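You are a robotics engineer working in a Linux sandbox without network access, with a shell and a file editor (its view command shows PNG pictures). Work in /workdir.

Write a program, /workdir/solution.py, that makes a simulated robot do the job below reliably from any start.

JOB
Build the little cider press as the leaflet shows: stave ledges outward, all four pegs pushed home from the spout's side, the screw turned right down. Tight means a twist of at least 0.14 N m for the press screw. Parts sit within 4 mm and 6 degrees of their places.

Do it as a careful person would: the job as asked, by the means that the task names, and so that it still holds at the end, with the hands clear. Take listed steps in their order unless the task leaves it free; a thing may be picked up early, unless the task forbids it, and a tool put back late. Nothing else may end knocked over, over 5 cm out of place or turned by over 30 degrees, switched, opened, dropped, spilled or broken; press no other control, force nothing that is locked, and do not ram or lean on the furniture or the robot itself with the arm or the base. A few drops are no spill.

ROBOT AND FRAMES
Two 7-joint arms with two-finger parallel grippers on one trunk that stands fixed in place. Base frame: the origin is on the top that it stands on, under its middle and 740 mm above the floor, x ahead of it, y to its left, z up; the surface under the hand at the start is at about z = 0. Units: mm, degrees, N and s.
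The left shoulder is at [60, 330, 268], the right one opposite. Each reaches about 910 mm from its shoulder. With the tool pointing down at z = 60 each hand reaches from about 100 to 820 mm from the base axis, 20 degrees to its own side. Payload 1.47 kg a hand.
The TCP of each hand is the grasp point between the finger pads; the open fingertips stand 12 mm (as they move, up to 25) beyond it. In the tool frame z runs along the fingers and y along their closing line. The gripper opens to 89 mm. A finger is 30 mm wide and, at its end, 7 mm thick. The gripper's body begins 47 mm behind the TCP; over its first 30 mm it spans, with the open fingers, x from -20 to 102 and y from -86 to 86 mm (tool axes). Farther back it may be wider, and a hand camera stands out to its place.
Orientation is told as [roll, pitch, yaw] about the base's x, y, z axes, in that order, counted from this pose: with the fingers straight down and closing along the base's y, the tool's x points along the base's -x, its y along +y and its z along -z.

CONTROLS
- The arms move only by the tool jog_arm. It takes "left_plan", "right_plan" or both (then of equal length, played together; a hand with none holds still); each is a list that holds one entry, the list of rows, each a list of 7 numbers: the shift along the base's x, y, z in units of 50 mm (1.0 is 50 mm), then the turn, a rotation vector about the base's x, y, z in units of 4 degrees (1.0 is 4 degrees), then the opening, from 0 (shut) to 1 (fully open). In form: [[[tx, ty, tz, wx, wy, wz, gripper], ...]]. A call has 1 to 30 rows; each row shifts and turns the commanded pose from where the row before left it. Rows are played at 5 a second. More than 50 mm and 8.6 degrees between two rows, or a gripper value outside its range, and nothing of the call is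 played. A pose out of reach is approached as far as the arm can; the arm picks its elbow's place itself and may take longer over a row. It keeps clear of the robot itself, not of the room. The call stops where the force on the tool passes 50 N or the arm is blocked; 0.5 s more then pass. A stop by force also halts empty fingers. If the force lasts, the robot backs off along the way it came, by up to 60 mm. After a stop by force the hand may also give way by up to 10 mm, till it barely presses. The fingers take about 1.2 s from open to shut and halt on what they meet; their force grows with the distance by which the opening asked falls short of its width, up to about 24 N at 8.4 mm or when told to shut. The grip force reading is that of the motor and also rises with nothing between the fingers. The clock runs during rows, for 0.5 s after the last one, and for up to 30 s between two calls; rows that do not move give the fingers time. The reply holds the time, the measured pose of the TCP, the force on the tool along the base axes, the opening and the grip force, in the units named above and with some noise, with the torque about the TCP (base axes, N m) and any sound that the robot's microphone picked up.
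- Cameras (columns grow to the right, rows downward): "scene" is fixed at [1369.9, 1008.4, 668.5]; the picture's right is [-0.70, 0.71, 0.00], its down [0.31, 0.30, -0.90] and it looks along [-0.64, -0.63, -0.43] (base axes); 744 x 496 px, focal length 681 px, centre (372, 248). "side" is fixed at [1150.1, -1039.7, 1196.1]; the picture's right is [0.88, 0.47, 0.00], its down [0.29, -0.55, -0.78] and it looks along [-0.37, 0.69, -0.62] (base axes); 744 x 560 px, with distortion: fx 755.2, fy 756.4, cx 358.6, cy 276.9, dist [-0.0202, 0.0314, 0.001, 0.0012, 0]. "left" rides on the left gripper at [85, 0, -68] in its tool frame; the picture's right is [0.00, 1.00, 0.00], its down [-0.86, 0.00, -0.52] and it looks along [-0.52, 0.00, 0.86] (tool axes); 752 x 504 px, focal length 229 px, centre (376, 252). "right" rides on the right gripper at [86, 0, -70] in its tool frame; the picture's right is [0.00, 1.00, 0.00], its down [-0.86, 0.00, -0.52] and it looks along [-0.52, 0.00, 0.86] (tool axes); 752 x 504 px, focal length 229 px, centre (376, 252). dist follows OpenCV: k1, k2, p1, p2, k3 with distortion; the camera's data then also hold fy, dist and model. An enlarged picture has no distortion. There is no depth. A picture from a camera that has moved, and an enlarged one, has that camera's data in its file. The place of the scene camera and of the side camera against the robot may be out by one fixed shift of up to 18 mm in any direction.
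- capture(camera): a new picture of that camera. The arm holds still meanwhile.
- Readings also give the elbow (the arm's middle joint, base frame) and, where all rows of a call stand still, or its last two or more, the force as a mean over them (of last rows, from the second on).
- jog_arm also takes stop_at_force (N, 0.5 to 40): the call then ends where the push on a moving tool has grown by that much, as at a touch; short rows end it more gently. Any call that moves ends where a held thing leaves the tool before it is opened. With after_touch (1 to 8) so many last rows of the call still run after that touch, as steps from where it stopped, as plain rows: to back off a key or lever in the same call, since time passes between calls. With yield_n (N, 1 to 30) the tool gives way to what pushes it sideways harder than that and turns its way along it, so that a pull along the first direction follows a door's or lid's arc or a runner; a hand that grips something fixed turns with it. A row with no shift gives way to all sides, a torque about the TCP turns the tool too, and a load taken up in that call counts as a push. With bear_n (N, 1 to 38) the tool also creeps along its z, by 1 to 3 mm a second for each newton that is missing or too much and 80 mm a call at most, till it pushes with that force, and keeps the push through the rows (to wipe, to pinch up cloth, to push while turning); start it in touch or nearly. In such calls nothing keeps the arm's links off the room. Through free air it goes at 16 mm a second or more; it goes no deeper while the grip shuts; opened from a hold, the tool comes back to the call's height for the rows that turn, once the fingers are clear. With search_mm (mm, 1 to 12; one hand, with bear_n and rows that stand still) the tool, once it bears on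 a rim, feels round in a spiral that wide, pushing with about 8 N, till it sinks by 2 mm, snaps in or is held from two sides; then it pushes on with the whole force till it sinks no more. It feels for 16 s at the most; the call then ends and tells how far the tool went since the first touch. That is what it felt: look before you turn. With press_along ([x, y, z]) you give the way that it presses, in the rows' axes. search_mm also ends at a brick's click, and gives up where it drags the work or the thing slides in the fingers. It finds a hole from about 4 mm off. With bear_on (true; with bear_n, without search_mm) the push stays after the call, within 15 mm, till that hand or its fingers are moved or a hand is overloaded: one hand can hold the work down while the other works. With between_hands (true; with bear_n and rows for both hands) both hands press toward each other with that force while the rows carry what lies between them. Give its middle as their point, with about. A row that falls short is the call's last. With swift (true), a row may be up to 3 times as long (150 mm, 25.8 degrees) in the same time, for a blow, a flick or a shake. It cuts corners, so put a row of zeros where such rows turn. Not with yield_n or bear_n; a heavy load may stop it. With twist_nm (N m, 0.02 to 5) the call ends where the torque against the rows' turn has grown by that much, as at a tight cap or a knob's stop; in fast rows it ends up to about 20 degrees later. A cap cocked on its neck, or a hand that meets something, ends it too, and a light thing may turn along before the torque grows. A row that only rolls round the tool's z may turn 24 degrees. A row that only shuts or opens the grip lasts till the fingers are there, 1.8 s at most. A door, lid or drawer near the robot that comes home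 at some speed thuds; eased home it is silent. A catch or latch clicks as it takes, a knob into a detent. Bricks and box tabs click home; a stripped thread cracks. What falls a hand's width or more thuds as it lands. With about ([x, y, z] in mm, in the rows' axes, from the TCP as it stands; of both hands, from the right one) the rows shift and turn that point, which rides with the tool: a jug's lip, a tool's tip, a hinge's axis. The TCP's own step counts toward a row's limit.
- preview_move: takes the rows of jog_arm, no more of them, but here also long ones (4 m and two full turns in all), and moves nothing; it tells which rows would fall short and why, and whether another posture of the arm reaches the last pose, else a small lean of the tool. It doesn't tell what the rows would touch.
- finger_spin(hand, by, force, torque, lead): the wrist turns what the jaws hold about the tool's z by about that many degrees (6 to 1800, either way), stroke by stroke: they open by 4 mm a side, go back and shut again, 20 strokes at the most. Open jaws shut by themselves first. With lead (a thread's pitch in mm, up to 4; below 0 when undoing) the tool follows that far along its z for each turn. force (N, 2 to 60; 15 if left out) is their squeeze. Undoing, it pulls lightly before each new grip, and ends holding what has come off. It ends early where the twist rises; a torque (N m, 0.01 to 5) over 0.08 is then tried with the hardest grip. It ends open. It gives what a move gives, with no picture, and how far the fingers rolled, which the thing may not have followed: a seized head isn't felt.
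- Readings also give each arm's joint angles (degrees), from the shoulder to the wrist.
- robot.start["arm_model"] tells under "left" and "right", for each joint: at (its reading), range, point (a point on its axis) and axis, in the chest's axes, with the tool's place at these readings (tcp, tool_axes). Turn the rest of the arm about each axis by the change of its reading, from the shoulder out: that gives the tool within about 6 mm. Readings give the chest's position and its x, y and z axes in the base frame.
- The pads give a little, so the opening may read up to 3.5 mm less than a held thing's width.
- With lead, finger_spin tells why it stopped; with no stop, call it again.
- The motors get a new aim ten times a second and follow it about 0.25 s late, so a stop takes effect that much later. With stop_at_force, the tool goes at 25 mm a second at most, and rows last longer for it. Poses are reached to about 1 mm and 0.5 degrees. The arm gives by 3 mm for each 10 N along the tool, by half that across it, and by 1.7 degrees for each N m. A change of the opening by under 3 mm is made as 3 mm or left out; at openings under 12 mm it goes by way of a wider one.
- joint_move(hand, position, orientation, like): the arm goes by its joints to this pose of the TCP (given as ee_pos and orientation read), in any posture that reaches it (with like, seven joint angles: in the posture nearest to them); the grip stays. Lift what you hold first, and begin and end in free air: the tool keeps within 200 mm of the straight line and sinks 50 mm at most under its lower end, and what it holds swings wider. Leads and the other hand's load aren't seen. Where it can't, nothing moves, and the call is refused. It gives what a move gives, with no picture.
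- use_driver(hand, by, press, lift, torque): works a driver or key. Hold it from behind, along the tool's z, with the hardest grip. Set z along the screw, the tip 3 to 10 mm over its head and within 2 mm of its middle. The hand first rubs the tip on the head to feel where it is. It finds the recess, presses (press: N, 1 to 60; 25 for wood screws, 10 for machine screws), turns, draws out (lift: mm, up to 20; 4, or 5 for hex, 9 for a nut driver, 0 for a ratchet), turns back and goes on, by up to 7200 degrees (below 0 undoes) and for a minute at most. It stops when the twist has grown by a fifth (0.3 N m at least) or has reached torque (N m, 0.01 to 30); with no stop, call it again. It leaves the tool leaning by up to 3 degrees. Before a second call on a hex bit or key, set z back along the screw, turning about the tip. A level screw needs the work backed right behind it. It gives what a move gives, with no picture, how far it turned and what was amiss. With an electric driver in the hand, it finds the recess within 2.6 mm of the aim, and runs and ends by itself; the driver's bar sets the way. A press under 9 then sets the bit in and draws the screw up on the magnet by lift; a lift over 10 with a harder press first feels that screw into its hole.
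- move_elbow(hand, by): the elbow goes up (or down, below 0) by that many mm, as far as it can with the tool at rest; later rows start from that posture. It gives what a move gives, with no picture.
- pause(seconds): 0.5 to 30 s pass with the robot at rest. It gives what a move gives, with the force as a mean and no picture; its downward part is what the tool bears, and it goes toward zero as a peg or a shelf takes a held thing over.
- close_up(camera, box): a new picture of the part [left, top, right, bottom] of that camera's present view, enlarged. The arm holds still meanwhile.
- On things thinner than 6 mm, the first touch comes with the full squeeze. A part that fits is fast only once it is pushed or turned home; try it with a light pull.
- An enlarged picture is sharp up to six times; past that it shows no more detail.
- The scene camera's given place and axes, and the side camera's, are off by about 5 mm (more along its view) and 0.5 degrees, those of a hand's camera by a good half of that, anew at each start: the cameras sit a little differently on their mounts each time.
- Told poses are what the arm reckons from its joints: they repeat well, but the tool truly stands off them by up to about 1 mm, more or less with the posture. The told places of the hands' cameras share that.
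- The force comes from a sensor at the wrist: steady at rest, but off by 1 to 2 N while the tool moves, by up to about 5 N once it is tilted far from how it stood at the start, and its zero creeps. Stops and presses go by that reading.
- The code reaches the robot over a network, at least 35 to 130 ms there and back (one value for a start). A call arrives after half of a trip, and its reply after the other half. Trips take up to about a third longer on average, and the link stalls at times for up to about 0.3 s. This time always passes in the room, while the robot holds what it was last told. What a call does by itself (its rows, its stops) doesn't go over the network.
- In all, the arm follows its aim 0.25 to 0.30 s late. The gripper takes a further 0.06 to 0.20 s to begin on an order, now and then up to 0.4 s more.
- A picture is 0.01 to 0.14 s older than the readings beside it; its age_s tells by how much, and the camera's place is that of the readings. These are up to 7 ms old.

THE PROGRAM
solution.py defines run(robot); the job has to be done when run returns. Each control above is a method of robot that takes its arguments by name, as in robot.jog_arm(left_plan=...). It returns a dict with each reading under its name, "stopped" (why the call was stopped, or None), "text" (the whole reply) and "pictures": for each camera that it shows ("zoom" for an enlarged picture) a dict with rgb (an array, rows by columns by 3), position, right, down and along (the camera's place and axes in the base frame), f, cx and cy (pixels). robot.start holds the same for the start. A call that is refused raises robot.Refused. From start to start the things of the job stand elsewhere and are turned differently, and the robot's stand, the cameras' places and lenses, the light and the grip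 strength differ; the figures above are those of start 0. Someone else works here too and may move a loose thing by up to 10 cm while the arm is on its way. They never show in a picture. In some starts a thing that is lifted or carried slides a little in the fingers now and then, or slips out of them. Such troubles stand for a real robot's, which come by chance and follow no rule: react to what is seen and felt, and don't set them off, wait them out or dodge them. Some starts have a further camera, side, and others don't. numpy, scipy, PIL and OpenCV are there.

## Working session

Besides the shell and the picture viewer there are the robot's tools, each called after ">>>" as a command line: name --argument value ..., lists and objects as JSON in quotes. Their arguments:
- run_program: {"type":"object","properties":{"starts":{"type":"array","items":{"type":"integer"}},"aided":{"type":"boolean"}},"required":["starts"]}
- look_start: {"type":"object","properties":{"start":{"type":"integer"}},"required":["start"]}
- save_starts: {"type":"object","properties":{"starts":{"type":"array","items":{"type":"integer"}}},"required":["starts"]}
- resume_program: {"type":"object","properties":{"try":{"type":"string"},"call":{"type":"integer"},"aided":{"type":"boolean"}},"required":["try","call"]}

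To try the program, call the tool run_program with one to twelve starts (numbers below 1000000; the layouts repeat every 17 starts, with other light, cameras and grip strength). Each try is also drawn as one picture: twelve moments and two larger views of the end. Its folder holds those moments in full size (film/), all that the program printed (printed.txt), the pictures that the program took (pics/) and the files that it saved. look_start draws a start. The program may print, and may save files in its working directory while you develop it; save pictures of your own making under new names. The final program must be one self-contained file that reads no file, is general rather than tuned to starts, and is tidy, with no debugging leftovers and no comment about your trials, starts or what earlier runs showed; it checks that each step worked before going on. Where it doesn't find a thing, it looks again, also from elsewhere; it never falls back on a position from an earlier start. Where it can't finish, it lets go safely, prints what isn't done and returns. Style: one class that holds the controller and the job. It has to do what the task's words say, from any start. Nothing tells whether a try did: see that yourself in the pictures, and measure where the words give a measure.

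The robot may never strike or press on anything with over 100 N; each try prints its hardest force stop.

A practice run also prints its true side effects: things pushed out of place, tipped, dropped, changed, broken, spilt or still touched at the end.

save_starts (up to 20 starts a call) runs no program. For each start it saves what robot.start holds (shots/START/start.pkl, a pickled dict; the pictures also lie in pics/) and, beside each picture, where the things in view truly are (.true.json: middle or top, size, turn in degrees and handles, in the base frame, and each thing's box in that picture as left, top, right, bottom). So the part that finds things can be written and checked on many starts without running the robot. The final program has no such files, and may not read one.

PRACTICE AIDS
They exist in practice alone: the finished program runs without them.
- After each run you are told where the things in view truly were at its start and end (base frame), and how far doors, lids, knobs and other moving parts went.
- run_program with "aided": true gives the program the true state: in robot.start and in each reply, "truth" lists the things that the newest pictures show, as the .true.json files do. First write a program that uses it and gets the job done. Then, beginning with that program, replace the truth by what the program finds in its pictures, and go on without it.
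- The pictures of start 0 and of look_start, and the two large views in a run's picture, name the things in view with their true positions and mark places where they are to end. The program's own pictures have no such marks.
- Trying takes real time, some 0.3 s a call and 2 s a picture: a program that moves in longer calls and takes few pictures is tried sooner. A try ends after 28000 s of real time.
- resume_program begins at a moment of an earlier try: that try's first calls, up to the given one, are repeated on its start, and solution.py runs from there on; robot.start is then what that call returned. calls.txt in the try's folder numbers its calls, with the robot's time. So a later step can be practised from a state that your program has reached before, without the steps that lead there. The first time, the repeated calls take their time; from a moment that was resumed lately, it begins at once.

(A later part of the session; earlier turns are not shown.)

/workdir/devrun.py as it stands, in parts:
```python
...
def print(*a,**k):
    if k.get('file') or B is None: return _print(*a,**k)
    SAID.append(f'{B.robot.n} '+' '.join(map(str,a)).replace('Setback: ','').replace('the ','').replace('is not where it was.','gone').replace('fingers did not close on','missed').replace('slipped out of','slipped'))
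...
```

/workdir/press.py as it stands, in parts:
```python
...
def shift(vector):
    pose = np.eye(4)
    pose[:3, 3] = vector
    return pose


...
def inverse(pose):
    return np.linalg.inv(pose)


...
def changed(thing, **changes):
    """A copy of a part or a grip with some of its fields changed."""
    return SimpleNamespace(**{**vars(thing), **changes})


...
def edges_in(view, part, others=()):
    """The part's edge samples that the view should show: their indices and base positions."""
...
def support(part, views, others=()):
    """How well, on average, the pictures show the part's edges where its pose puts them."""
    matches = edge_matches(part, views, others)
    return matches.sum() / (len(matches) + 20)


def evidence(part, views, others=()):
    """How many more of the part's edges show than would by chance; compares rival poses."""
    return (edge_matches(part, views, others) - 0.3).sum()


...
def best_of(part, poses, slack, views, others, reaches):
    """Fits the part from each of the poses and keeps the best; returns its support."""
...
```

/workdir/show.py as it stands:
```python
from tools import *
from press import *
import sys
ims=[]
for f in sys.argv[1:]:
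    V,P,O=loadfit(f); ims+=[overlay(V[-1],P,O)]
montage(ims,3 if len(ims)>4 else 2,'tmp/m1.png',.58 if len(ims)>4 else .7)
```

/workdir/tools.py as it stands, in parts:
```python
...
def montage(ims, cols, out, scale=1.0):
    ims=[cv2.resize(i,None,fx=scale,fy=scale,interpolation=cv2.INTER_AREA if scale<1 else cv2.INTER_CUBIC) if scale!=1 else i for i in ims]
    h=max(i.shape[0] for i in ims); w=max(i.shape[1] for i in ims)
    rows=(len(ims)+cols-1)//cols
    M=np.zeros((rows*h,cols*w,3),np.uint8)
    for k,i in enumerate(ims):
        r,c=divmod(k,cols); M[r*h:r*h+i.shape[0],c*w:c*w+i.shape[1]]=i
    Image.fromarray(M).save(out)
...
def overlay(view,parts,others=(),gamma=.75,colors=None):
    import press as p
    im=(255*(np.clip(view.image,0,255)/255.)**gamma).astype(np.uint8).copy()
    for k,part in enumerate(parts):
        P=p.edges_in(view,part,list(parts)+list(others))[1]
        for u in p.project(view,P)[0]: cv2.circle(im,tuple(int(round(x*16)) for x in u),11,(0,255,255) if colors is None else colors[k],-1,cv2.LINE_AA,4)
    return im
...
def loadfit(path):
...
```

>>> run_program --starts '[170,174,176,180,182,177,179,181,183,185]'

```text
start 170: the program ran to its end; ended at 1343 s after 785 calls; force stops 0; side effects: none; picture: runs/040_start170/film.png
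truly, at the start (base frame, mm): press bed middle [486.0, 190.0, 36.0], turned 101.0 degrees; basket stave middle [603.0, -235.0, 58.0], turned -2.0 degrees; basket stave middle [606.0, -185.0, 58.0], turned -2.0 degrees; basket stave middle [608.0, -135.0, 58.0], turned -2.0 degrees; basket stave middle [610.0, -85.0, 58.0], turned -2.0 degrees; basket stave middle [612.0, -35.0, 58.0], turned -2.0 degrees; basket stave middle [531.0, -232.0, 58.0], turned -2.0 degrees; basket stave middle [534.0, -182.0, 58.0], turned -2.0 degrees; basket stave middle [536.0, -132.0, 58.0], turned -2.0 degrees; basket stave middle [538.0, -82.0, 58.0], turned -2.0 degrees; basket stave middle [540.0, -32.0, 58.0], turned -2.0 degrees; iron hoop middle [425.0, -182.0, 18.0], turned 88.0 degrees; pressing plate middle [447.0, 497.0, 62.0], turned -97.0 degrees; oak upright middle [292.0, 432.0, 101.0], turned 50.0 degrees; oak upright middle [327.0, 529.0, 101.0], turned 159.0 degrees; dark peg middle [666.0, 362.0, 6.0], turned -127.0 degrees
truly, at the end (base frame, mm): press bed middle [486.0, 190.0, 36.0], turned 101.0 degrees; basket stave middle [423.0, 195.0, 102.0], turned 173.0 degrees; basket stave middle [452.0, 141.0, 102.0], turned -115.0 degrees; basket stave middle [484.0, 137.0, 102.0], turned -79.0 degrees; basket stave middle [437.0, 224.0, 102.0], turned 137.0 degrees; basket stave middle [526.0, 181.0, 102.0], turned -7.0 degrees; basket stave middle [429.0, 163.0, 102.0], turned -151.0 degrees; basket stave middle [512.0, 153.0, 102.0], turned -43.0 degrees; basket stave middle [520.0, 213.0, 102.0], turned 29.0 degrees; basket stave middle [497.0, 235.0, 102.0], turned 65.0 degrees; basket stave middle [465.0, 239.0, 102.0], turned 101.0 degrees; iron hoop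 middle [474.0, 188.0, 142.0], turned -79.0 degrees; pressing plate middle [474.0, 187.0, 120.0], turned -132.0 degrees; oak upright middle [452.0, 304.0, 123.0], turned 100.0 degrees; oak upright middle [496.0, 72.0, 123.0], turned 101.0 degrees; dark peg middle [460.0, 306.0, 210.0], turned 95.0 degrees
785 The press is built.
placed 20 real 1811

start 174: the program ran to its end; ended at 1443 s after 815 calls; force stops 0; side effects: none; picture: runs/040_start174/film.png
truly, at the start (base frame, mm): press bed middle [463.0, 197.0, 36.0], turned 85.0 degrees; basket stave middle [615.0, -243.0, 58.0], turned -4.0 degrees; basket stave middle [619.0, -193.0, 58.0], turned -4.0 degrees; basket stave middle [623.0, -143.0, 58.0], turned -4.0 degrees; basket stave middle [627.0, -93.0, 58.0], turned -4.0 degrees; basket stave middle [631.0, -43.0, 58.0], turned -4.0 degrees; basket stave middle [543.0, -237.0, 58.0], turned -4.0 degrees; basket stave middle [547.0, -187.0, 58.0], turned -4.0 degrees; basket stave middle [551.0, -138.0, 58.0], turned -4.0 degrees; basket stave middle [555.0, -88.0, 58.0], turned -4.0 degrees; basket stave middle [559.0, -38.0, 58.0], turned -4.0 degrees; iron hoop middle [426.0, -205.0, 18.0], turned 67.0 degrees; pressing plate middle [469.0, 455.0, 62.0], turned 81.0 degrees; oak upright middle [313.0, 339.0, 101.0], turned 95.0 degrees; oak upright middle [454.0, 524.0, 44.0], turned -53.0 degrees; dark peg middle [678.0, 414.0, 6.0], turned 168.0 degrees
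truly, at the end (base frame, mm): press bed middle [463.0, 197.0, 36.0], turned 85.0 degrees; basket stave middle [404.0, 218.0, 102.0], turned 157.0 degrees; basket stave middle [417.0, 158.0, 102.0], turned -131.0 degrees; basket stave middle [401.0, 187.0, 102.0], turned -167.0 degrees; basket stave middle [499.0, 177.0, 102.0], turned -23.0 degrees; basket stave middle [486.0, 237.0, 102.0], turned 49.0 degrees; basket stave middle [478.0, 153.0, 102.0], turned -59.0 degrees; basket stave middle [447.0, 146.0, 102.0], turned -95.0 degrees; basket stave middle [502.0, 209.0, 102.0], turned 13.0 degrees; basket stave middle [456.0, 250.0, 102.0], turned 85.0 degrees; basket stave middle [425.0, 243.0, 102.0], turned 121.0 degrees; iron hoop middle [451.0, 198.0, 142.0], turned -95.0 degrees; pressing plate middle [451.0, 199.0, 120.0], turned -3.0 degrees; oak upright middle [462.0, 316.0, 123.0], turned 85.0 degrees; oak upright middle [441.0, 81.0, 123.0], turned 85.0 degrees; dark peg middle [470.0, 316.0, 210.0], turned -95.0 degrees
594 missed peg.; 815 The press is built.
placed 20 real 1964

start 176: the program ran to its end; ended at 1363 s after 776 calls; force stops 0; side effects: none; picture: runs/040_start176/film.png
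truly, at the start (base frame, mm): press bed middle [475.0, 188.0, 36.0], turned 90.0 degrees; basket stave middle [615.0, -228.0, 58.0], turned 5.0 degrees; basket stave middle [611.0, -178.0, 58.0], turned 5.0 degrees; basket stave middle [607.0, -128.0, 58.0], turned 5.0 degrees; basket stave middle [603.0, -78.0, 58.0], turned 5.0 degrees; basket stave middle [599.0, -28.0, 58.0], turned 5.0 degrees; basket stave middle [543.0, -234.0, 58.0], turned 5.0 degrees; basket stave middle [539.0, -184.0, 58.0], turned 5.0 degrees; basket stave middle [535.0, -134.0, 58.0], turned 5.0 degrees; basket stave middle [531.0, -84.0, 58.0], turned 5.0 degrees; basket stave middle [527.0, -34.0, 58.0], turned 5.0 degrees; iron hoop middle [432.0, -197.0, 18.0], turned 95.0 degrees; pressing plate middle [482.0, 456.0, 62.0], turned 88.0 degrees; oak upright middle [415.0, 367.0, 24.0], turned -77.0 degrees; oak upright middle [289.0, 389.0, 101.0], turned 138.0 degrees; dark peg middle [579.0, 393.0, 22.0], turned 88.0 degrees
truly, at the end (base frame, mm): press bed middle [475.0, 188.0, 36.0], turned 90.0 degrees; basket stave middle [414.0, 203.0, 102.0], turned 162.0 degrees; basket stave middle [433.0, 146.0, 102.0], turned -126.0 degrees; basket stave middle [414.0, 172.0, 102.0], turned -162.0 degrees; basket stave middle [513.0, 172.0, 102.0], turned -18.0 degrees; basket stave middle [493.0, 230.0, 102.0], turned 54.0 degrees; basket stave middle [494.0, 146.0, 102.0], turned -54.0 degrees; basket stave middle [463.0, 136.0, 102.0], turned -90.0 degrees; basket stave middle [432.0, 230.0, 102.0], turned 126.0 degrees; basket stave middle [512.0, 204.0, 102.0], turned 18.0 degrees; basket stave middle [463.0, 239.0, 102.0], turned 90.0 degrees; iron hoop middle [463.0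, 188.0, 142.0], turned -90.0 degrees; pressing plate middle [463.0, 188.0, 120.0], turned 134.0 degrees; oak upright middle [463.0, 306.0, 123.0], turned 90.0 degrees; oak upright middle [463.0, 70.0, 123.0], turned 90.0 degrees; dark peg middle [470.0, 306.0, 210.0], turned 90.0 degrees
776 The press is built.
placed 20 real 1953

start 180: the program ran to its end; ended at 1437 s after 807 calls; force stops 0; side effects: none; picture: runs/040_start180/film.png
truly, at the start (base frame, mm): press bed middle [487.0, 182.0, 36.0], turned 90.0 degrees; basket stave middle [602.0, -242.0, 58.0], turned -6.0 degrees; basket stave middle [607.0, -192.0, 58.0], turned -6.0 degrees; basket stave middle [612.0, -143.0, 58.0], turned -6.0 degrees; basket stave middle [618.0, -93.0, 58.0], turned -6.0 degrees; basket stave middle [623.0, -43.0, 58.0], turned -6.0 degrees; basket stave middle [530.0, -235.0, 58.0], turned -6.0 degrees; basket stave middle [536.0, -185.0, 58.0], turned -6.0 degrees; basket stave middle [541.0, -135.0, 58.0], turned -6.0 degrees; basket stave middle [546.0, -85.0, 58.0], turned -6.0 degrees; basket stave middle [551.0, -36.0, 58.0], turned -6.0 degrees; iron hoop middle [428.0, -179.0, 18.0], turned 84.0 degrees; pressing plate middle [485.0, 455.0, 62.0], turned 90.0 degrees; oak upright middle [320.0, 440.0, 101.0], turned -152.0 degrees; oak upright middle [314.0, 570.0, 101.0], turned 144.0 degrees; dark peg middle [661.0, 379.0, 13.0], turned -119.0 degrees
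truly, at the end (base frame, mm): press bed middle [487.0, 182.0, 36.0], turned 90.0 degrees; basket stave middle [426.0, 197.0, 102.0], turned 162.0 degrees; basket stave middle [446.0, 140.0, 102.0], turned -126.0 degrees; basket stave middle [427.0, 165.0, 102.0], turned -162.0 degrees; basket stave middle [445.0, 223.0, 102.0], turned 126.0 degrees; basket stave middle [525.0, 198.0, 102.0], turned 18.0 degrees; basket stave middle [507.0, 140.0, 102.0], turned -53.0 degrees; basket stave middle [476.0, 130.0, 102.0], turned -90.0 degrees; basket stave middle [525.0, 166.0, 102.0], turned -18.0 degrees; basket stave middle [506.0, 223.0, 102.0], turned 54.0 degrees; basket stave middle [476.0, 234.0, 102.0], turned 90.0 degrees; iron hoop middle [475.0, 182.0, 142.0], turned 90.0 degrees; pressing plate middle [476.0, 182.0, 120.0], turned 139.0 degrees; oak upright middle [475.0, 300.0, 123.0], turned -90.0 degrees; oak upright middle [476.0, 64.0, 123.0], turned -90.0 degrees; dark peg middle [485.0, 64.0, 210.0], turned 92.0 degrees
528 missed peg.; 807 The press is built.
placed 20 real 2017

start 182: the program ran to its end; ended at 1444 s after 803 calls; force stops 0; side effects: none; picture: runs/040_start182/film.png
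truly, at the start (base frame, mm): press bed middle [470.0, 194.0, 36.0], turned 90.0 degrees; basket stave middle [602.0, -247.0, 58.0], turned -3.0 degrees; basket stave middle [605.0, -197.0, 58.0], turned -3.0 degrees; basket stave middle [608.0, -147.0, 58.0], turned -3.0 degrees; basket stave middle [611.0, -97.0, 58.0], turned -3.0 degrees; basket stave middle [614.0, -48.0, 58.0], turned -3.0 degrees; basket stave middle [530.0, -243.0, 58.0], turned -3.0 degrees; basket stave middle [533.0, -193.0, 58.0], turned -3.0 degrees; basket stave middle [536.0, -143.0, 58.0], turned -3.0 degrees; basket stave middle [539.0, -93.0, 58.0], turned -3.0 degrees; basket stave middle [542.0, -43.0, 58.0], turned -3.0 degrees; iron hoop middle [425.0, -192.0, 18.0], turned 87.0 degrees; pressing plate middle [491.0, 485.0, 62.0], turned 88.0 degrees; oak upright middle [489.0, 539.0, 37.0], turned 120.0 degrees; oak upright middle [330.0, 462.0, 101.0], turned 39.0 degrees; dark peg middle [678.0, 447.0, 11.0], turned -88.0 degrees
truly, at the end (base frame, mm): press bed middle [470.0, 194.0, 36.0], turned 90.0 degrees; basket stave middle [409.0, 209.0, 102.0], turned 162.0 degrees; basket stave middle [429.0, 152.0, 102.0], turned -126.0 degrees; basket stave middle [410.0, 178.0, 102.0], turned -161.0 degrees; basket stave middle [428.0, 235.0, 102.0], turned 126.0 degrees; basket stave middle [508.0, 178.0, 102.0], turned -17.0 degrees; basket stave middle [490.0, 152.0, 102.0], turned -53.0 degrees; basket stave middle [459.0, 142.0, 102.0], turned -90.0 degrees; basket stave middle [508.0, 210.0, 102.0], turned 18.0 degrees; basket stave middle [489.0, 236.0, 102.0], turned 54.0 degrees; basket stave middle [458.0, 245.0, 102.0], turned 90.0 degrees; iron hoop middle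 [459.0, 194.0, 142.0], turned 90.0 degrees; pressing plate middle [459.0, 194.0, 120.0], turned -26.0 degrees; oak upright middle [458.0, 312.0, 123.0], turned 90.0 degrees; oak upright middle [459.0, 75.0, 123.0], turned -90.0 degrees; dark peg middle [468.0, 76.0, 210.0], turned 91.0 degrees
803 The press is built.
placed 20 real 2084

start 177: the program ran to its end; ended at 1601 s after 904 calls; force stops 0; side effects: none; picture: runs/040_start177/film.png
truly, at the start (base frame, mm): press bed middle [445.0, 173.0, 36.0], turned 90.0 degrees; basket stave middle [609.0, -244.0, 58.0], turned -5.0 degrees; basket stave middle [613.0, -194.0, 58.0], turned -5.0 degrees; basket stave middle [617.0, -144.0, 58.0], turned -5.0 degrees; basket stave middle [621.0, -95.0, 58.0], turned -5.0 degrees; basket stave middle [625.0, -45.0, 58.0], turned -5.0 degrees; basket stave middle [537.0, -238.0, 58.0], turned -5.0 degrees; basket stave middle [541.0, -188.0, 58.0], turned -5.0 degrees; basket stave middle [545.0, -138.0, 58.0], turned -5.0 degrees; basket stave middle [549.0, -89.0, 58.0], turned -5.0 degrees; basket stave middle [553.0, -39.0, 58.0], turned -5.0 degrees; iron hoop middle [433.0, -184.0, 18.0], turned 85.0 degrees; pressing plate middle [474.0, 499.0, 62.0], turned -18.0 degrees; oak upright middle [324.0, 421.0, 101.0], turned -128.0 degrees; oak upright middle [291.0, 531.0, 101.0], turned -54.0 degrees; dark peg middle [679.0, 389.0, 10.0], turned -87.0 degrees
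truly, at the end (base frame, mm): press bed middle [445.0, 173.0, 36.0], turned 90.0 degrees; basket stave middle [384.0, 189.0, 102.0], turned 162.0 degrees; basket stave middle [403.0, 131.0, 102.0], turned -126.0 degrees; basket stave middle [384.0, 157.0, 102.0], turned -162.0 degrees; basket stave middle [482.0, 157.0, 102.0], turned -18.0 degrees; basket stave middle [482.0, 189.0, 102.0], turned 18.0 degrees; basket stave middle [464.0, 132.0, 102.0], turned -54.0 degrees; basket stave middle [433.0, 122.0, 102.0], turned -90.0 degrees; basket stave middle [433.0, 225.0, 102.0], turned 90.0 degrees; basket stave middle [403.0, 215.0, 102.0], turned 126.0 degrees; basket stave middle [463.0, 215.0, 102.0], turned 54.0 degrees; iron hoop middle [432.0, 173.0, 142.0], turned -90.0 degrees; pressing plate middle [434.0, 172.0, 120.0], turned -127.0 degrees; oak upright middle [433.0, 291.0, 123.0], turned -90.0 degrees; oak upright middle [433.0, 55.0, 123.0], turned 90.0 degrees; dark peg middle [440.0, 291.0, 34.0], turned 90.0 degrees
546 peg slipped left hand.; 745 peg does not sit in its place.; 750 peg gone; 903 The press is built.
placed 20 real 2246

start 179: the program ran to its end; ended at 1668 s after 920 calls; force stops 0; side effects: none; picture: runs/040_start179/film.png
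truly, at the start (base frame, mm): press bed middle [498.0, 198.0, 36.0], turned 90.0 degrees; basket stave middle [618.0, -243.0, 58.0], turned 5.0 degrees; basket stave middle [614.0, -193.0, 58.0], turned 5.0 degrees; basket stave middle [609.0, -143.0, 58.0], turned 5.0 degrees; basket stave middle [605.0, -93.0, 58.0], turned 5.0 degrees; basket stave middle [601.0, -44.0, 58.0], turned 5.0 degrees; basket stave middle [546.0, -249.0, 58.0], turned 5.0 degrees; basket stave middle [542.0, -199.0, 58.0], turned 5.0 degrees; basket stave middle [538.0, -150.0, 58.0], turned 5.0 degrees; basket stave middle [533.0, -100.0, 58.0], turned 5.0 degrees; basket stave middle [529.0, -50.0, 58.0], turned 5.0 degrees; iron hoop middle [435.0, -214.0, 18.0], turned 95.0 degrees; pressing plate middle [498.0, 463.0, 62.0], turned 90.0 degrees; oak upright middle [342.0, 384.0, 21.0], turned -153.0 degrees; oak upright middle [303.0, 525.0, 101.0], turned 101.0 degrees; dark peg middle [629.0, 380.0, 15.0], turned -143.0 degrees
truly, at the end (base frame, mm): press bed middle [498.0, 198.0, 36.0], turned 90.0 degrees; basket stave middle [437.0, 214.0, 102.0], turned 162.0 degrees; basket stave middle [457.0, 156.0, 102.0], turned -126.0 degrees; basket stave middle [487.0, 146.0, 102.0], turned -90.0 degrees; basket stave middle [536.0, 213.0, 102.0], turned 18.0 degrees; basket stave middle [536.0, 182.0, 102.0], turned -18.0 degrees; basket stave middle [438.0, 182.0, 102.0], turned -162.0 degrees; basket stave middle [517.0, 156.0, 102.0], turned -54.0 degrees; basket stave middle [487.0, 249.0, 102.0], turned 90.0 degrees; basket stave middle [517.0, 240.0, 102.0], turned 54.0 degrees; basket stave middle [456.0, 239.0, 102.0], turned 126.0 degrees; iron hoop middle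 [486.0, 197.0, 142.0], turned 90.0 degrees; pressing plate middle [487.0, 197.0, 120.0], turned 44.0 degrees; oak upright middle [487.0, 316.0, 123.0], turned -91.0 degrees; oak upright middle [486.0, 80.0, 123.0], turned -90.0 degrees; dark peg middle [495.0, 315.0, 210.0], turned -90.0 degrees
319 stave slipped left hand.; 920 The press is built.
placed 20 real 2291

start 181: the program ran to its end; ended at 1338 s after 785 calls; force stops 0; side effects: none; picture: runs/040_start181/film.png
truly, at the start (base frame, mm): press bed middle [502.0, 182.0, 36.0], turned 92.0 degrees; basket stave middle [597.0, -231.0, 58.0], turned -2.0 degrees; basket stave middle [598.0, -181.0, 58.0], turned -2.0 degrees; basket stave middle [600.0, -131.0, 58.0], turned -2.0 degrees; basket stave middle [601.0, -81.0, 58.0], turned -2.0 degrees; basket stave middle [603.0, -31.0, 58.0], turned -2.0 degrees; basket stave middle [525.0, -229.0, 58.0], turned -2.0 degrees; basket stave middle [526.0, -179.0, 58.0], turned -2.0 degrees; basket stave middle [528.0, -129.0, 58.0], turned -2.0 degrees; basket stave middle [529.0, -79.0, 58.0], turned -2.0 degrees; basket stave middle [531.0, -29.0, 58.0], turned -2.0 degrees; iron hoop middle [418.0, -181.0, 18.0], turned 88.0 degrees; pressing plate middle [453.0, 406.0, 62.0], turned -72.0 degrees; oak upright middle [304.0, 418.0, 101.0], turned -31.0 degrees; oak upright middle [237.0, 591.0, 18.0], turned -151.0 degrees; dark peg middle [583.0, 395.0, 22.0], turned 90.0 degrees
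truly, at the end (base frame, mm): press bed middle [502.0, 182.0, 36.0], turned 92.0 degrees; basket stave middle [441.0, 195.0, 102.0], turned 164.0 degrees; basket stave middle [462.0, 139.0, 102.0], turned -124.0 degrees; basket stave middle [493.0, 130.0, 102.0], turned -88.0 degrees; basket stave middle [539.0, 199.0, 102.0], turned 20.0 degrees; basket stave middle [489.0, 234.0, 102.0], turned 92.0 degrees; basket stave middle [443.0, 163.0, 102.0], turned -160.0 degrees; basket stave middle [523.0, 141.0, 102.0], turned -52.0 degrees; basket stave middle [540.0, 167.0, 102.0], turned -16.0 degrees; basket stave middle [520.0, 225.0, 102.0], turned 56.0 degrees; basket stave middle [459.0, 223.0, 102.0], turned 128.0 degrees; iron hoop middle [490.0, 182.0, 142.0], turned -88.0 degrees; pressing plate middle [491.0, 182.0, 120.0], turned 41.0 degrees; oak upright middle [495.0, 64.0, 123.0], turned -88.0 degrees; oak upright middle [486.0, 300.0, 123.0], turned 92.0 degrees; dark peg middle [504.0, 65.0, 210.0], turned 93.0 degrees
483 peg gone; 785 The press is built.
placed 20 real 1757

start 183: the program ran to its end; ended at 1559 s after 846 calls; force stops 0; side effects: none; picture: runs/040_start183/film.png
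truly, at the start (base frame, mm): press bed middle [487.0, 182.0, 36.0], turned 94.0 degrees; basket stave middle [602.0, -223.0, 58.0], turned 1.0 degrees; basket stave middle [601.0, -173.0, 58.0], turned 1.0 degrees; basket stave middle [600.0, -123.0, 58.0], turned 1.0 degrees; basket stave middle [599.0, -73.0, 58.0], turned 1.0 degrees; basket stave middle [598.0, -23.0, 58.0], turned 1.0 degrees; basket stave middle [530.0, -224.0, 58.0], turned 1.0 degrees; basket stave middle [529.0, -174.0, 58.0], turned 1.0 degrees; basket stave middle [528.0, -124.0, 58.0], turned 1.0 degrees; basket stave middle [527.0, -74.0, 58.0], turned 1.0 degrees; basket stave middle [526.0, -24.0, 58.0], turned 1.0 degrees; iron hoop middle [421.0, -181.0, 18.0], turned 91.0 degrees; pressing plate middle [485.0, 455.0, 62.0], turned 90.0 degrees; oak upright middle [416.0, 313.0, 59.0], turned -176.0 degrees; oak upright middle [325.0, 349.0, 101.0], turned 128.0 degrees; dark peg middle [583.0, 395.0, 22.0], turned 90.0 degrees
truly, at the end (base frame, mm): press bed middle [487.0, 182.0, 36.0], turned 94.0 degrees; basket stave middle [426.0, 194.0, 102.0], turned 166.0 degrees; basket stave middle [448.0, 137.0, 102.0], turned -122.0 degrees; basket stave middle [428.0, 162.0, 102.0], turned -158.0 degrees; basket stave middle [443.0, 221.0, 102.0], turned 129.0 degrees; basket stave middle [526.0, 169.0, 102.0], turned -14.0 degrees; basket stave middle [509.0, 141.0, 102.0], turned -51.0 degrees; basket stave middle [479.0, 130.0, 102.0], turned -86.0 degrees; basket stave middle [524.0, 200.0, 102.0], turned 22.0 degrees; basket stave middle [503.0, 225.0, 102.0], turned 57.0 degrees; basket stave middle [473.0, 233.0, 102.0], turned 94.0 degrees; iron hoop middle [475.0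, 182.0, 142.0], turned -86.0 degrees; pressing plate middle [476.0, 181.0, 120.0], turned 41.0 degrees; oak upright middle [483.0, 64.0, 123.0], turned -86.0 degrees; oak upright middle [468.0, 299.0, 123.0], turned 94.0 degrees; dark peg middle [476.0, 300.0, 210.0], turned 94.0 degrees
846 The press is built.
placed 20 real 2208

start 185: the program ran to its end; ended at 1259 s after 721 calls; force stops 0; side effects: none; picture: runs/040_start185/film.png
truly, at the start (base frame, mm): press bed middle [486.0, 190.0, 36.0], turned 90.0 degrees; basket stave middle [601.0, -213.0, 58.0], turned 2.0 degrees; basket stave middle [599.0, -163.0, 58.0], turned 2.0 degrees; basket stave middle [598.0, -113.0, 58.0], turned 2.0 degrees; basket stave middle [597.0, -63.0, 58.0], turned 2.0 degrees; basket stave middle [595.0, -13.0, 58.0], turned 2.0 degrees; basket stave middle [529.0, -215.0, 58.0], turned 2.0 degrees; basket stave middle [527.0, -165.0, 58.0], turned 2.0 degrees; basket stave middle [526.0, -115.0, 58.0], turned 2.0 degrees; basket stave middle [525.0, -65.0, 58.0], turned 2.0 degrees; basket stave middle [523.0, -15.0, 58.0], turned 2.0 degrees; iron hoop middle [420.0, -173.0, 18.0], turned 92.0 degrees; pressing plate middle [474.0, 439.0, 62.0], turned -163.0 degrees; oak upright middle [260.0, 600.0, 16.0], turned 58.0 degrees; oak upright middle [328.0, 367.0, 21.0], turned -124.0 degrees; dark peg middle [634.0, 396.0, 17.0], turned -81.0 degrees
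truly, at the end (base frame, mm): press bed middle [486.0, 190.0, 36.0], turned 90.0 degrees; basket stave middle [425.0, 206.0, 102.0], turned 162.0 degrees; basket stave middle [444.0, 148.0, 102.0], turned -126.0 degrees; basket stave middle [425.0, 174.0, 102.0], turned -162.0 degrees; basket stave middle [524.0, 206.0, 102.0], turned 19.0 degrees; basket stave middle [523.0, 174.0, 102.0], turned -18.0 degrees; basket stave middle [505.0, 148.0, 102.0], turned -54.0 degrees; basket stave middle [474.0, 138.0, 102.0], turned -90.0 degrees; basket stave middle [474.0, 242.0, 102.0], turned 90.0 degrees; basket stave middle [504.0, 232.0, 102.0], turned 54.0 degrees; basket stave middle [444.0, 232.0, 102.0], turned 126.0 degrees; iron hoop middle [474.0, 190.0, 142.0], turned -90.0 degrees; pressing plate middle [474.0, 190.0, 120.0], turned 162.0 degrees; oak upright middle [474.0, 72.0, 123.0], turned -90.0 degrees; oak upright middle [474.0, 308.0, 123.0], turned 90.0 degrees; dark peg middle [636.0, 396.0, 16.0], turned -86.0 degrees
370 hoop slipped left hand.; 465 upright slipped left hand.; 687 missed peg.; 699 peg is caught.; 709 missed peg.; 719 missed peg.; 721 Not done: upper pegs, screw.
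placed 18 real 1820
```

```bash
cd /workdir; grep -l leant runs/040_*/log.txt; ./lh 040_start185 670 722 210 | head -50; grep "found peg" runs/040_start185/log.txt
```

```text
676 #  sits True short 0.0
676 # 678 aside peg
676 # inspect peg ([616.5, 393.2, 22.5], [-171.1, 76.1, 180.0]) left grip ([-22.6, -0.0, -15.5], [180.0, -90.0, 0.0]) 16
682 #  fit inspect peg [ 1.41  0.43  1.64  0.08 -1.33  0.  ] s0.65/0.67
687 # 687 aside peg
687 # inspect peg ([617.7, 393.8, 20.8], [-171.2, 77.5, 180.0]) left grip ([-22.2, -0.0, -19.4], [180.0, -80.0, 0.0]) 16
691 #  fit inspect peg [-1.36 -0.16 -0.21  0.02  1.16 -0.  ] s0.65/0.65
699 # EXC the peg is caught
699 # 699 aside peg
699 # inspect peg ([617.4, 393.6, 22.6], [-171.2, 76.4, -180.0]) left grip ([-21.2, -0.0, -23.2], [180.0, -70.0, 0.0]) 16
703 #  fit inspect peg [ 0.12  0.86  1.75  1.5  -0.19  0.01] s0.61/0.65
709 # 709 aside peg
709 # inspect peg ([619.0, 394.7, 22.0], [-172.7, 76.6, 180.0]) left grip ([-22.6, -0.0, -15.5], [180.0, -90.0, 0.0]) 16
713 #  fit inspect peg [ 1.48  0.55  0.72  2.84 -0.98 -0.03] s0.66/0.67
#   found peg ([616.5, 393.2, 22.5], [-154.9, 75.6, -164.3]) 0.61
#   found peg ([600.1, 436.4, 22.8], [95.9, 79.6, -84.3]) 0.57
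#   found peg ([600.5, 520.5, 18.7], [-142.4, 88.0, 37.4]) 0.56
#   found peg ([600.1, 478.3, 22.7], [-138.5, 88.2, 41.1]) 0.57
```

```bash
cd /workdir && ls runs/040_start185/fit06[89]*inspect* runs/040_start185/fit07*inspect* | tr '\n' ' '; ./p show.py '040_start185/fit068*inspect*' '040_start185/fit069*inspect*' '040_start185/fit070*inspect*' '040_start185/fit071*inspect*'
```

```text
runs/040_start185/fit0683_inspect.pkl runs/040_start185/fit0692_inspect.pkl runs/040_start185/fit0704_inspect.pkl runs/040_start185/fit0714_inspect.pkl 
```

View /workdir/tmp/m1.png

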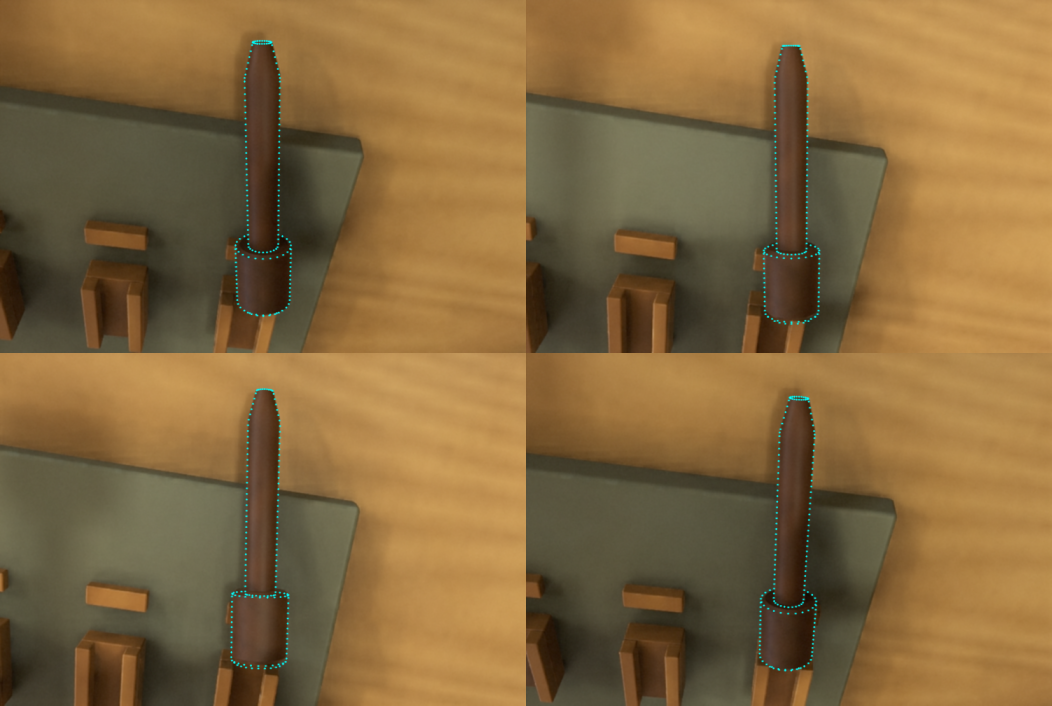

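```bash
cd /workdir && ./lg 040_start185 683 720 170 | grep -v "^#" | cut -c1-175 | head -32; echo; ./lh 040_start174 585 600 200 | head; ./lg 040_start174 589 594 170 | grep -v "^#"| head -5;  ./lh 040_start180 515 535 200 | head; ./lg 040_start180 523 528 170 | grep -v "^#" | head -5
```

```text
684 l 1184.5 [616.8,393.8,90.2] [0.0,-12.4,-171.1] F [-0.83,1.34,-0.48] T [-0.21,-0.13,0.02] g 24.5 
685 l 1187.3 [608.3,392.3,48.4] [-0.1,-12.5,-171.1] F [-1.29,1.38,4.25] T [-0.2,-0.1,0.02] g 24.5 ["row 11: F
686 l 1188.5 [608.5,392.0,48.6] [0.0,-12.4,-171.1] F [-1.02,1.75,-0.02] T [-0.2,-0.12,0.03] g 24.5 
687 l 1190.7 [619.3,393.4,97.5] [0.0,-12.4,-171.1] F [-0.96,1.3,-0.25] T [-0.21,-0.11,0.02] g 24.5 
688 joint l 1197.2 [541.0,428.0,124.2] [0.2,-2.5,-171.1] F [-0.7,1.1,-0.1] T [-0.17,-0.08,-0.01] g 24.5 
689 l 1198.4 [541.3,427.8,124.1] [0.2,-2.5,-171.2] F [-0.72,1.01,-0.12] T [-0.15,-0.1,-0.01] g 24.5 
691 l 1200.3 [606.4,392.0,97.0] [0.2,-2.5,-171.2] F [-0.67,1.28,-0.42] T [-0.22,-0.13,-0.02] g 24.5 
693 l 1201.9 [607.6,391.7,93.5] [0.1,-3.6,-171.2] F [-0.61,1.24,-0.16] T [-0.21,-0.09,-0.01] g 24.5 
694 l 1204.8 [605.5,391.9,49.7] [0.0,-3.6,-171.2] F [-1.66,0.8,2.7] T [-0.1,-0.07,0.0] g 24.5 
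695 l 1206.6 [605.7,392.4,49.8] [-0.1,-3.5,-171.2] F [-1.26,1.85,3.35] T [-0.13,-0.04,-0.02] g 15.0 
696 l 1208.4 [604.7,391.7,56.7] [0.0,-3.6,-171.2] F [-0.88,1.1,-0.35] T [-0.17,-0.12,-0.01] g 15.0 
697 l 1209.8 [605.1,391.7,50.1] [0.0,-3.6,-171.2] F [-0.3,1.0,0.4] T [-0.15,-0.09,-0.02] g 15.0 ["row 4: F
698 l 1211.5 [605.1,391.7,50.1] [0.0,-3.6,-171.2] F [-0.68,1.08,-0.12] T [-0.17,-0.09,-0.02] g 24.1 
699 l 1213.5 [607.7,392.3,100.2] [0.0,-3.6,-171.2] F [-1.21,0.94,-0.27] T [-0.17,-0.11,-0.02] g 24.1 
700 joint l 1220.8 [525.9,425.2,117.0] [0.1,6.5,-171.3] F [-0.7,1.1,-0.3] T [-0.18,-0.08,-0.04] g 24.1 
701 l 1222.0 [526.0,425.1,116.9] [0.1,6.4,-171.3] F [-0.62,0.97,-0.22] T [-0.15,-0.07,-0.03] g 24.1 
703 l 1223.9 [594.4,390.1,98.7] [0.1,6.4,-171.3] F [-0.57,1.01,-0.27] T [-0.16,-0.09,-0.03] g 24.1 
705 l 1225.5 [596.3,392.0,93.2] [0.1,6.4,-172.7] F [-0.86,1.19,-0.14] T [-0.17,-0.12,-0.04] g 24.1 
706 l 1228.3 [600.9,393.2,47.7] [0.0,6.3,-172.7] F [-0.95,1.7,0.13] T [-0.14,-0.09,-0.04] g 24.1 
707 l 1230.0 [601.0,394.3,48.1] [-0.1,6.3,-172.9] F [-2.14,3.29,0.39] T [-0.13,-0.09,-0.13] g 18.9 
708 l 1231.4 [601.8,392.7,48.0] [-0.1,6.3,-172.9] F [-1.28,1.62,-0.02] T [-0.16,-0.12,-0.04] g 24.5 
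709 l 1233.2 [595.7,392.0,97.7] [-0.1,6.5,-172.9] F [-1.12,1.01,-0.02] T [-0.15,-0.11,-0.05] g 24.5 
710 joint l 1243.0 [573.9,344.0,134.3] [-0.2,-13.4,-172.7] F [-1.0,1.2,-0.6] T [-0.2,-0.09,0.02] g 24.5 
711 l 1244.2 [574.1,343.9,134.6] [-0.2,-13.4,-172.7] F [-0.95,1.1,-0.47] T [-0.16,-0.1,0.01] g 24.5 
713 l 1246.1 [620.8,395.1,96.2] [-0.2,-13.4,-172.7] F [-0.91,1.37,-0.43] T [-0.17,-0.13,0.01] g 24.5 
715 l 1247.7 [618.4,394.6,89.4] [0.1,-12.5,-175.6] F [-0.97,1.11,-0.56] T [-0.17,-0.13,0.01] g 24.5 
716 l 1250.6 [608.6,394.3,45.5] [0.1,-12.5,-175.6] F [-0.79,1.1,-0.39] T [-0.16,-0.07,0.01] g 24.5 
717 l 1252.2 [608.7,394.3,45.5] [0.1,-12.5,-175.7] F [-0.91,1.17,-0.13] T [-0.11,-0.13,-0.02] g 18.5 
718 l 1253.6 [608.7,394.3,45.5] [0.1,-12.5,-175.7] F [-0.92,1.13,-0.24] T [-0.16,-0.1,0.02] g 24.1 
719 l 1255.7 [619.9,395.1,94.3] [0.1,-12.5,-175.7] F [-1.02,1.13,-0.15] T [-0.17,-0.09,0.01] g 24.1 
720 joint l 1258.0 [329.6,520.4,379.9] [0.2,-0.1,-160.0] F [-1.0,1.3,0.0] T [-0.2,-0.13,-0.02] g 24.1 

589 #  fit inspect peg [ 1.73 -0.94 -0.12 -0.24 -2.35  0.  ] s0.68/0.70
594 # inspect peg ([610.3, 441.7, 18.4], [173.0, 85.8, -0.0]) left grip ([-19.1, -0.0, -15.5], [0.0, 90.0, 0.0]) 16
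598 #  fit inspect peg [-4.38 -0.03  0.09  0.11  4.29  0.  ] s0.67/0.68
589 l 995.5 [668.3,392.2,80.0] [0.0,6.8,69.8] F [0.43,0.73,-1.56] T [-0.2,0.05,-0.01] g 24.0 
591 l 997.2 [668.5,388.4,73.4] [-0.2,4.7,69.8] F [0.46,0.84,-1.54] T [-0.16,0.04,-0.01] g 24.0 
592 l 999.8 [667.9,385.2,33.6] [-0.1,4.7,69.8] F [0.0,0.7,-0.7] T [-0.11,0.06,-0.01] g 24.0 ["row 10: F
593 l 1001.0 [667.9,385.2,33.5] [-0.2,4.7,69.8] F [0.38,0.67,-1.24] T [-0.15,0.05,-0.01] g 24.0 
594 l 1003.0 [669.4,388.6,83.5] [-0.2,4.7,69.8] F [0.23,0.77,-1.42] T [-0.13,0.06,-0.02] g 24.0 
517 #  sits True short 0.2
517 # inspect peg ([666.9, 491.5, 6.7], [111.4, 86.1, -180.0]) left grip ([-20.4, -0.0, -21.0], [0.0, 75.0, 0.0]) 16
523 #  fit inspect peg [-1.85 -0.17 -0.32 -0.14  0.57 -0.  ] s0.69/0.74
528 # inspect peg ([598.7, 438.5, 21.2], [-178.2, 87.0, 0.0]) left grip ([-21.8, -0.0, -21.3], [0.0, 75.0, 0.0]) 16
532 #  fit inspect peg [-2.36 -0.26 -1.14  1.65  3.14  0.  ] s0.67/0.69
523 l 888.2 [655.9,518.5,77.0] [-0.2,-11.2,-68.6] F [0.09,-0.24,-0.17] T [0.05,0.02,0.01] g 24.0 
525 l 890.0 [656.2,517.0,75.2] [0.2,-10.6,-68.7] F [0.06,-0.46,-0.12] T [0.08,-0.02,0.01] g 24.0 
526 l 892.8 [659.2,510.3,37.0] [0.1,-10.6,-68.7] F [-0.8,-0.5,0.9] T [0.03,-0.03,0.02] g 24.0 ["row 11: F
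527 l 894.0 [659.3,510.6,37.1] [0.2,-10.6,-68.7] F [-0.31,-0.55,0.42] T [0.05,-0.06,0.02] g 24.0 
528 l 896.0 [655.9,519.1,86.6] [0.2,-10.6,-68.7] F [-0.12,-0.64,-0.01] T [0.08,-0.03,0.01] g 24.0 
```

```bash
cd /workdir && ./lh 040_start177 725 790 190 | head -34; echo; ./lh 040_start181 476 500 190 | head -12; grep "found peg" runs/040_start181/log.txt
```

```text
732 #  enter False [ -0.7   -0.25 -16.18   0.29   0.22  -0.31]
741 #  enter True [ 0.59 -0.44 -0.51  0.06  0.19  0.08]
743 #  sits False short 42.1
743 # EXC the peg does not sit in its place
743 # inspect peg ([496.5, 290.1, 210.5], [-0.1, 89.4, 180.0]) left grip ([-19.1, -0.0, -15.5], [0.0, 90.0, 0.0]) 16
749 #  fit inspect peg [-1.74 -0.12 -3.43 -0.24  4.05 -0.  ] s0.43/0.46
749 # EXC the peg is not where it was
760 # 761 survey_again [483. 290. 211.] new [('peg', ([477.3, 290.2, 211.0], [-179.9, 90.0, 0.0]), -1)] missing {} 10
768 #  sits True short 0.6
768 # inspect screw ([433.1, -54.9, 113.6], [85.0, -0.1, -0.4]) left grip ([-0.0, -0.0, 5.0], [165.0, 0.0, 180.0]) 24
774 #  fit inspect screw [ 2.04 -0.84  1.19  0.33  0.13  0.27] s0.76/0.71
780 # put screw left cost 0.0 [19]
790 #  enter True [ 0.99  0.1   0.52 -0.02  0.05  0.05]

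482 #  fit inspect peg [-2.37 -4.68  0.8   0.28  2.73 -0.02] s0.54/0.40
482 # EXC the peg is not where it was
493 # 494 survey_again [657. 513.  14.] new [('peg', ([663.2, 497.3, 7.1], [-156.3, 72.4, 101.1]), np.float64(0.75))] missing {} 17
493 # inspect peg ([600.6, 479.3, 20.2], [179.9, 86.1, -0.0]) left grip ([-21.8, -0.0, -21.3], [0.0, 75.0, 0.0]) 16
498 #  fit inspect peg [-1.61 -0.98  1.08 -0.12  3.75  0.01] s0.70/0.72
#   found peg ([657.9, 494.6, 10.6], [119.3, 82.8, 12.4]) 0.65
#   found peg ([600.7, 395.1, 22.3], [-103.6, 87.5, 76.3]) 0.63
#   found peg ([600.8, 437.1, 22.2], [-108.6, 87.9, 71.2]) 0.62
#   found peg ([600.6, 479.3, 22.2], [110.1, 82.8, -69.6]) 0.61
```

```bash
cd /workdir && grep -n "fit sits" runs/040_start177/log.txt | tail -5 | cut -c1-150; ./lg 040_start177 727 744 170 | cut -c1-170 | head -24;  ./p show.py '040_start177/fit074[3-6]*sits*' '040_start177/fit075*inspect*' '040_start181/fit048[23]*inspect*'
```

```text
895:#  fit sits screw [-0.12  0.5  -0.16 -0.25 -0.55 -0.15] s0.77
905:#  fit sits screw [-0.23 -1.09 -0.55  0.57  0.24 -0.11] s0.76
915:#  fit sits screw [ 0.98  0.43 -0.14 -0.18  0.46  0.03] s0.77
925:#  fit sits screw [-0.07 -0.64 -0.47  0.38 -0.19 -0.42] s0.76
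941:#  fit sits screw [ 0.25 -1.34 -0.52  0.54 -0.13  3.23] s0.76
729 l 1245.5 [534.2,290.6,231.3] [-0.2,-9.5,180.0] F [-0.29,-0.78,0.26] T [0.14,-0.04,-0.02] g 15.6 
# fit guide beam [-0.05 0.03 -0.01 0. 0. -0.01] 0.75
731 l 1247.2 [532.0,289.5,231.1] [-0.2,-9.5,180.0] F [-0.15,-0.36,0.62] T [0.06,-0.01,-0.01] g 15.6 
732 l 1250.7 [508.4,290.3,231.3] [-0.3,-9.6,-180.0] F [-0.6,0.1,0.8] T [0.08,-0.09,-0.04] g 15.6 ["row 14: F
# enter False [ -0.7 -0.25 -16.18 0.29 0.22 -0.31]
733 l 1253.9 [552.8,290.0,231.9] [0.1,-9.9,-179.6] F [-0.13,-0.58,0.87] T [0.09,0.02,-0.01] g 15.6 
734 l 1255.2 [544.8,289.7,231.5] [0.1,-9.9,-179.6] F [-0.04,-0.43,0.6] T [0.05,0.0,-0.01] g 15.6 
# fit guide beam [-0.18 -0.16 -0.19 0. 0. 0.06] 0.74
# fit held peg [ 0.16 -0.45 -0.19 0.03 -0.1 0.05] s0.60/0.51 1s
738 l 1257.6 [534.4,289.7,231.4] [0.1,-9.9,-179.6] F [-0.09,-0.17,0.76] T [0.04,-0.03,-0.01] g 15.6 
# fit guide beam [-0.06 0.16 -0. 0. -0. 0.1 ] 0.73
740 l 1259.3 [531.4,290.3,232.8] [0.1,-9.9,-179.6] F [-0.07,-0.56,0.53] T [0.11,0.0,-0.02] g 15.6 
741 l 1263.9 [492.3,290.6,232.3] [0.1,-9.7,-179.7] F [0.83,0.93,0.12] T [0.04,-0.15,-0.05] g 15.6 
# enter True [ 0.59 -0.44 -0.51 0.06 0.19 0.08]
742 l 1265.6 [492.4,290.5,232.2] [-0.2,-10.1,-179.6] F [0.14,0.02,0.62] T [0.03,0.01,-0.01] g 24.4 
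743 l 1267.4 [499.9,290.7,281.2] [-0.2,-10.1,-179.7] F [-0.43,-0.19,0.97] T [0.02,-0.07,-0.01] g 24.4 
# fit sits peg [ 1.53 0.92 -23.57 0.37 0.39 0. ] s0.49/0.46
# sits False short 42.1
# EXC the peg does not sit in its place
#state 745 ['upright']
# inspect peg ([496.5,290.1,210.5],[-0.1,89.4,180.0]) left grip ([-19.1,-0.0,-15.5],[0.0,90.0,0.0]) 16
```

View /workdir/tmp/m1.png

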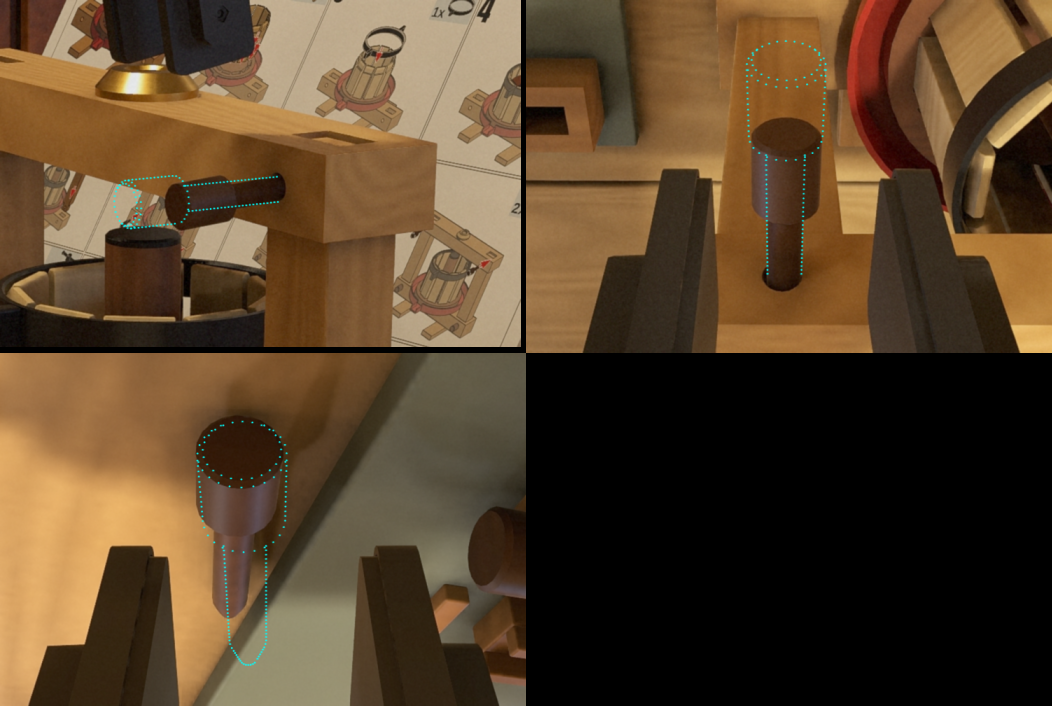

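```bash
cd /workdir && cat > tmp/t35.py <<'EOF'
import tools,glob,numpy as np,time,sys,re,pickle
from press import *
np.set_printoptions(suppress=True,linewidth=200,precision=2)
V,P,O=tools.loadfit('040_start177/fit074[3-6]*sits*'); p=P[0]
for z in (0,-12,-24,-36):
    q=changed(p,pose=p.before@shift(z*Z)); s=best_of(q,[q.pose],np.array([1,1,3,1.5,1.5,0]),V,O,(2.5,2,1.5,1,.7,.5,.4))
    print(z,(inverse(p.before)@q.pose)[:3,3],[(round(support(q,[v],O),2),round(evidence(q,[v],O)),len(edges_in(v,q,O)[0])) for v in V])
EOF
./p tmp/t35.py
```

```text
0 [1.15 0.72 0.56] [(np.float64(0.48), 27, 96), (np.float64(0.34), 11, 98)]
-12 [  1.43   0.84 -11.2 ] [(np.float64(0.5), 33, 112), (np.float64(0.4), 20, 114)]
-24 [  0.96   0.85 -24.35] [(np.float64(0.49), 33, 124), (np.float64(0.43), 26, 131)]
-36 [  0.43   0.45 -34.57] [(np.float64(0.46), 25, 99), (np.float64(0.37), 18, 150)]
```

```bash
cd /workdir && cat >> tmp/t35.py <<'EOF'
q=changed(p,pose=p.before); ims=[tools.overlay(v,[q],O) for v in V]
for z in (2,4,6,8,-4):
    q=changed(p,pose=p.before@shift(z*Z)); s=best_of(q,[q.pose],np.array([1,1,3,1.5,1.5,0]),V,O,(2.5,2,1.5,1,.7,.5,.4))
    print(z,(inverse(p.before)@q.pose)[:3,3],[(round(support(q,[v],O),2),round(evidence(q,[v],O)),len(edges_in(v,q,O)[0])) for v in V])
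tools.montage(ims,2,'tmp/m1.png')
EOF
./p tmp/t35.py | tail -5
```

```text
2 [1.48 0.73 3.11] [(np.float64(0.47), 25, 95), (np.float64(0.39), 17, 96)]
4 [1.23 0.68 5.3 ] [(np.float64(0.44), 22, 91), (np.float64(0.36), 12, 92)]
6 [1.07 0.64 6.6 ] [(np.float64(0.42), 19, 89), (np.float64(0.36), 13, 90)]
8 [0.15 0.54 8.87] [(np.float64(0.39), 16, 87), (np.float64(0.34), 10, 88)]
-4 [ 2.63  0.85 -3.59] [(np.float64(0.55), 37, 102), (np.float64(0.57), 39, 105)]
```

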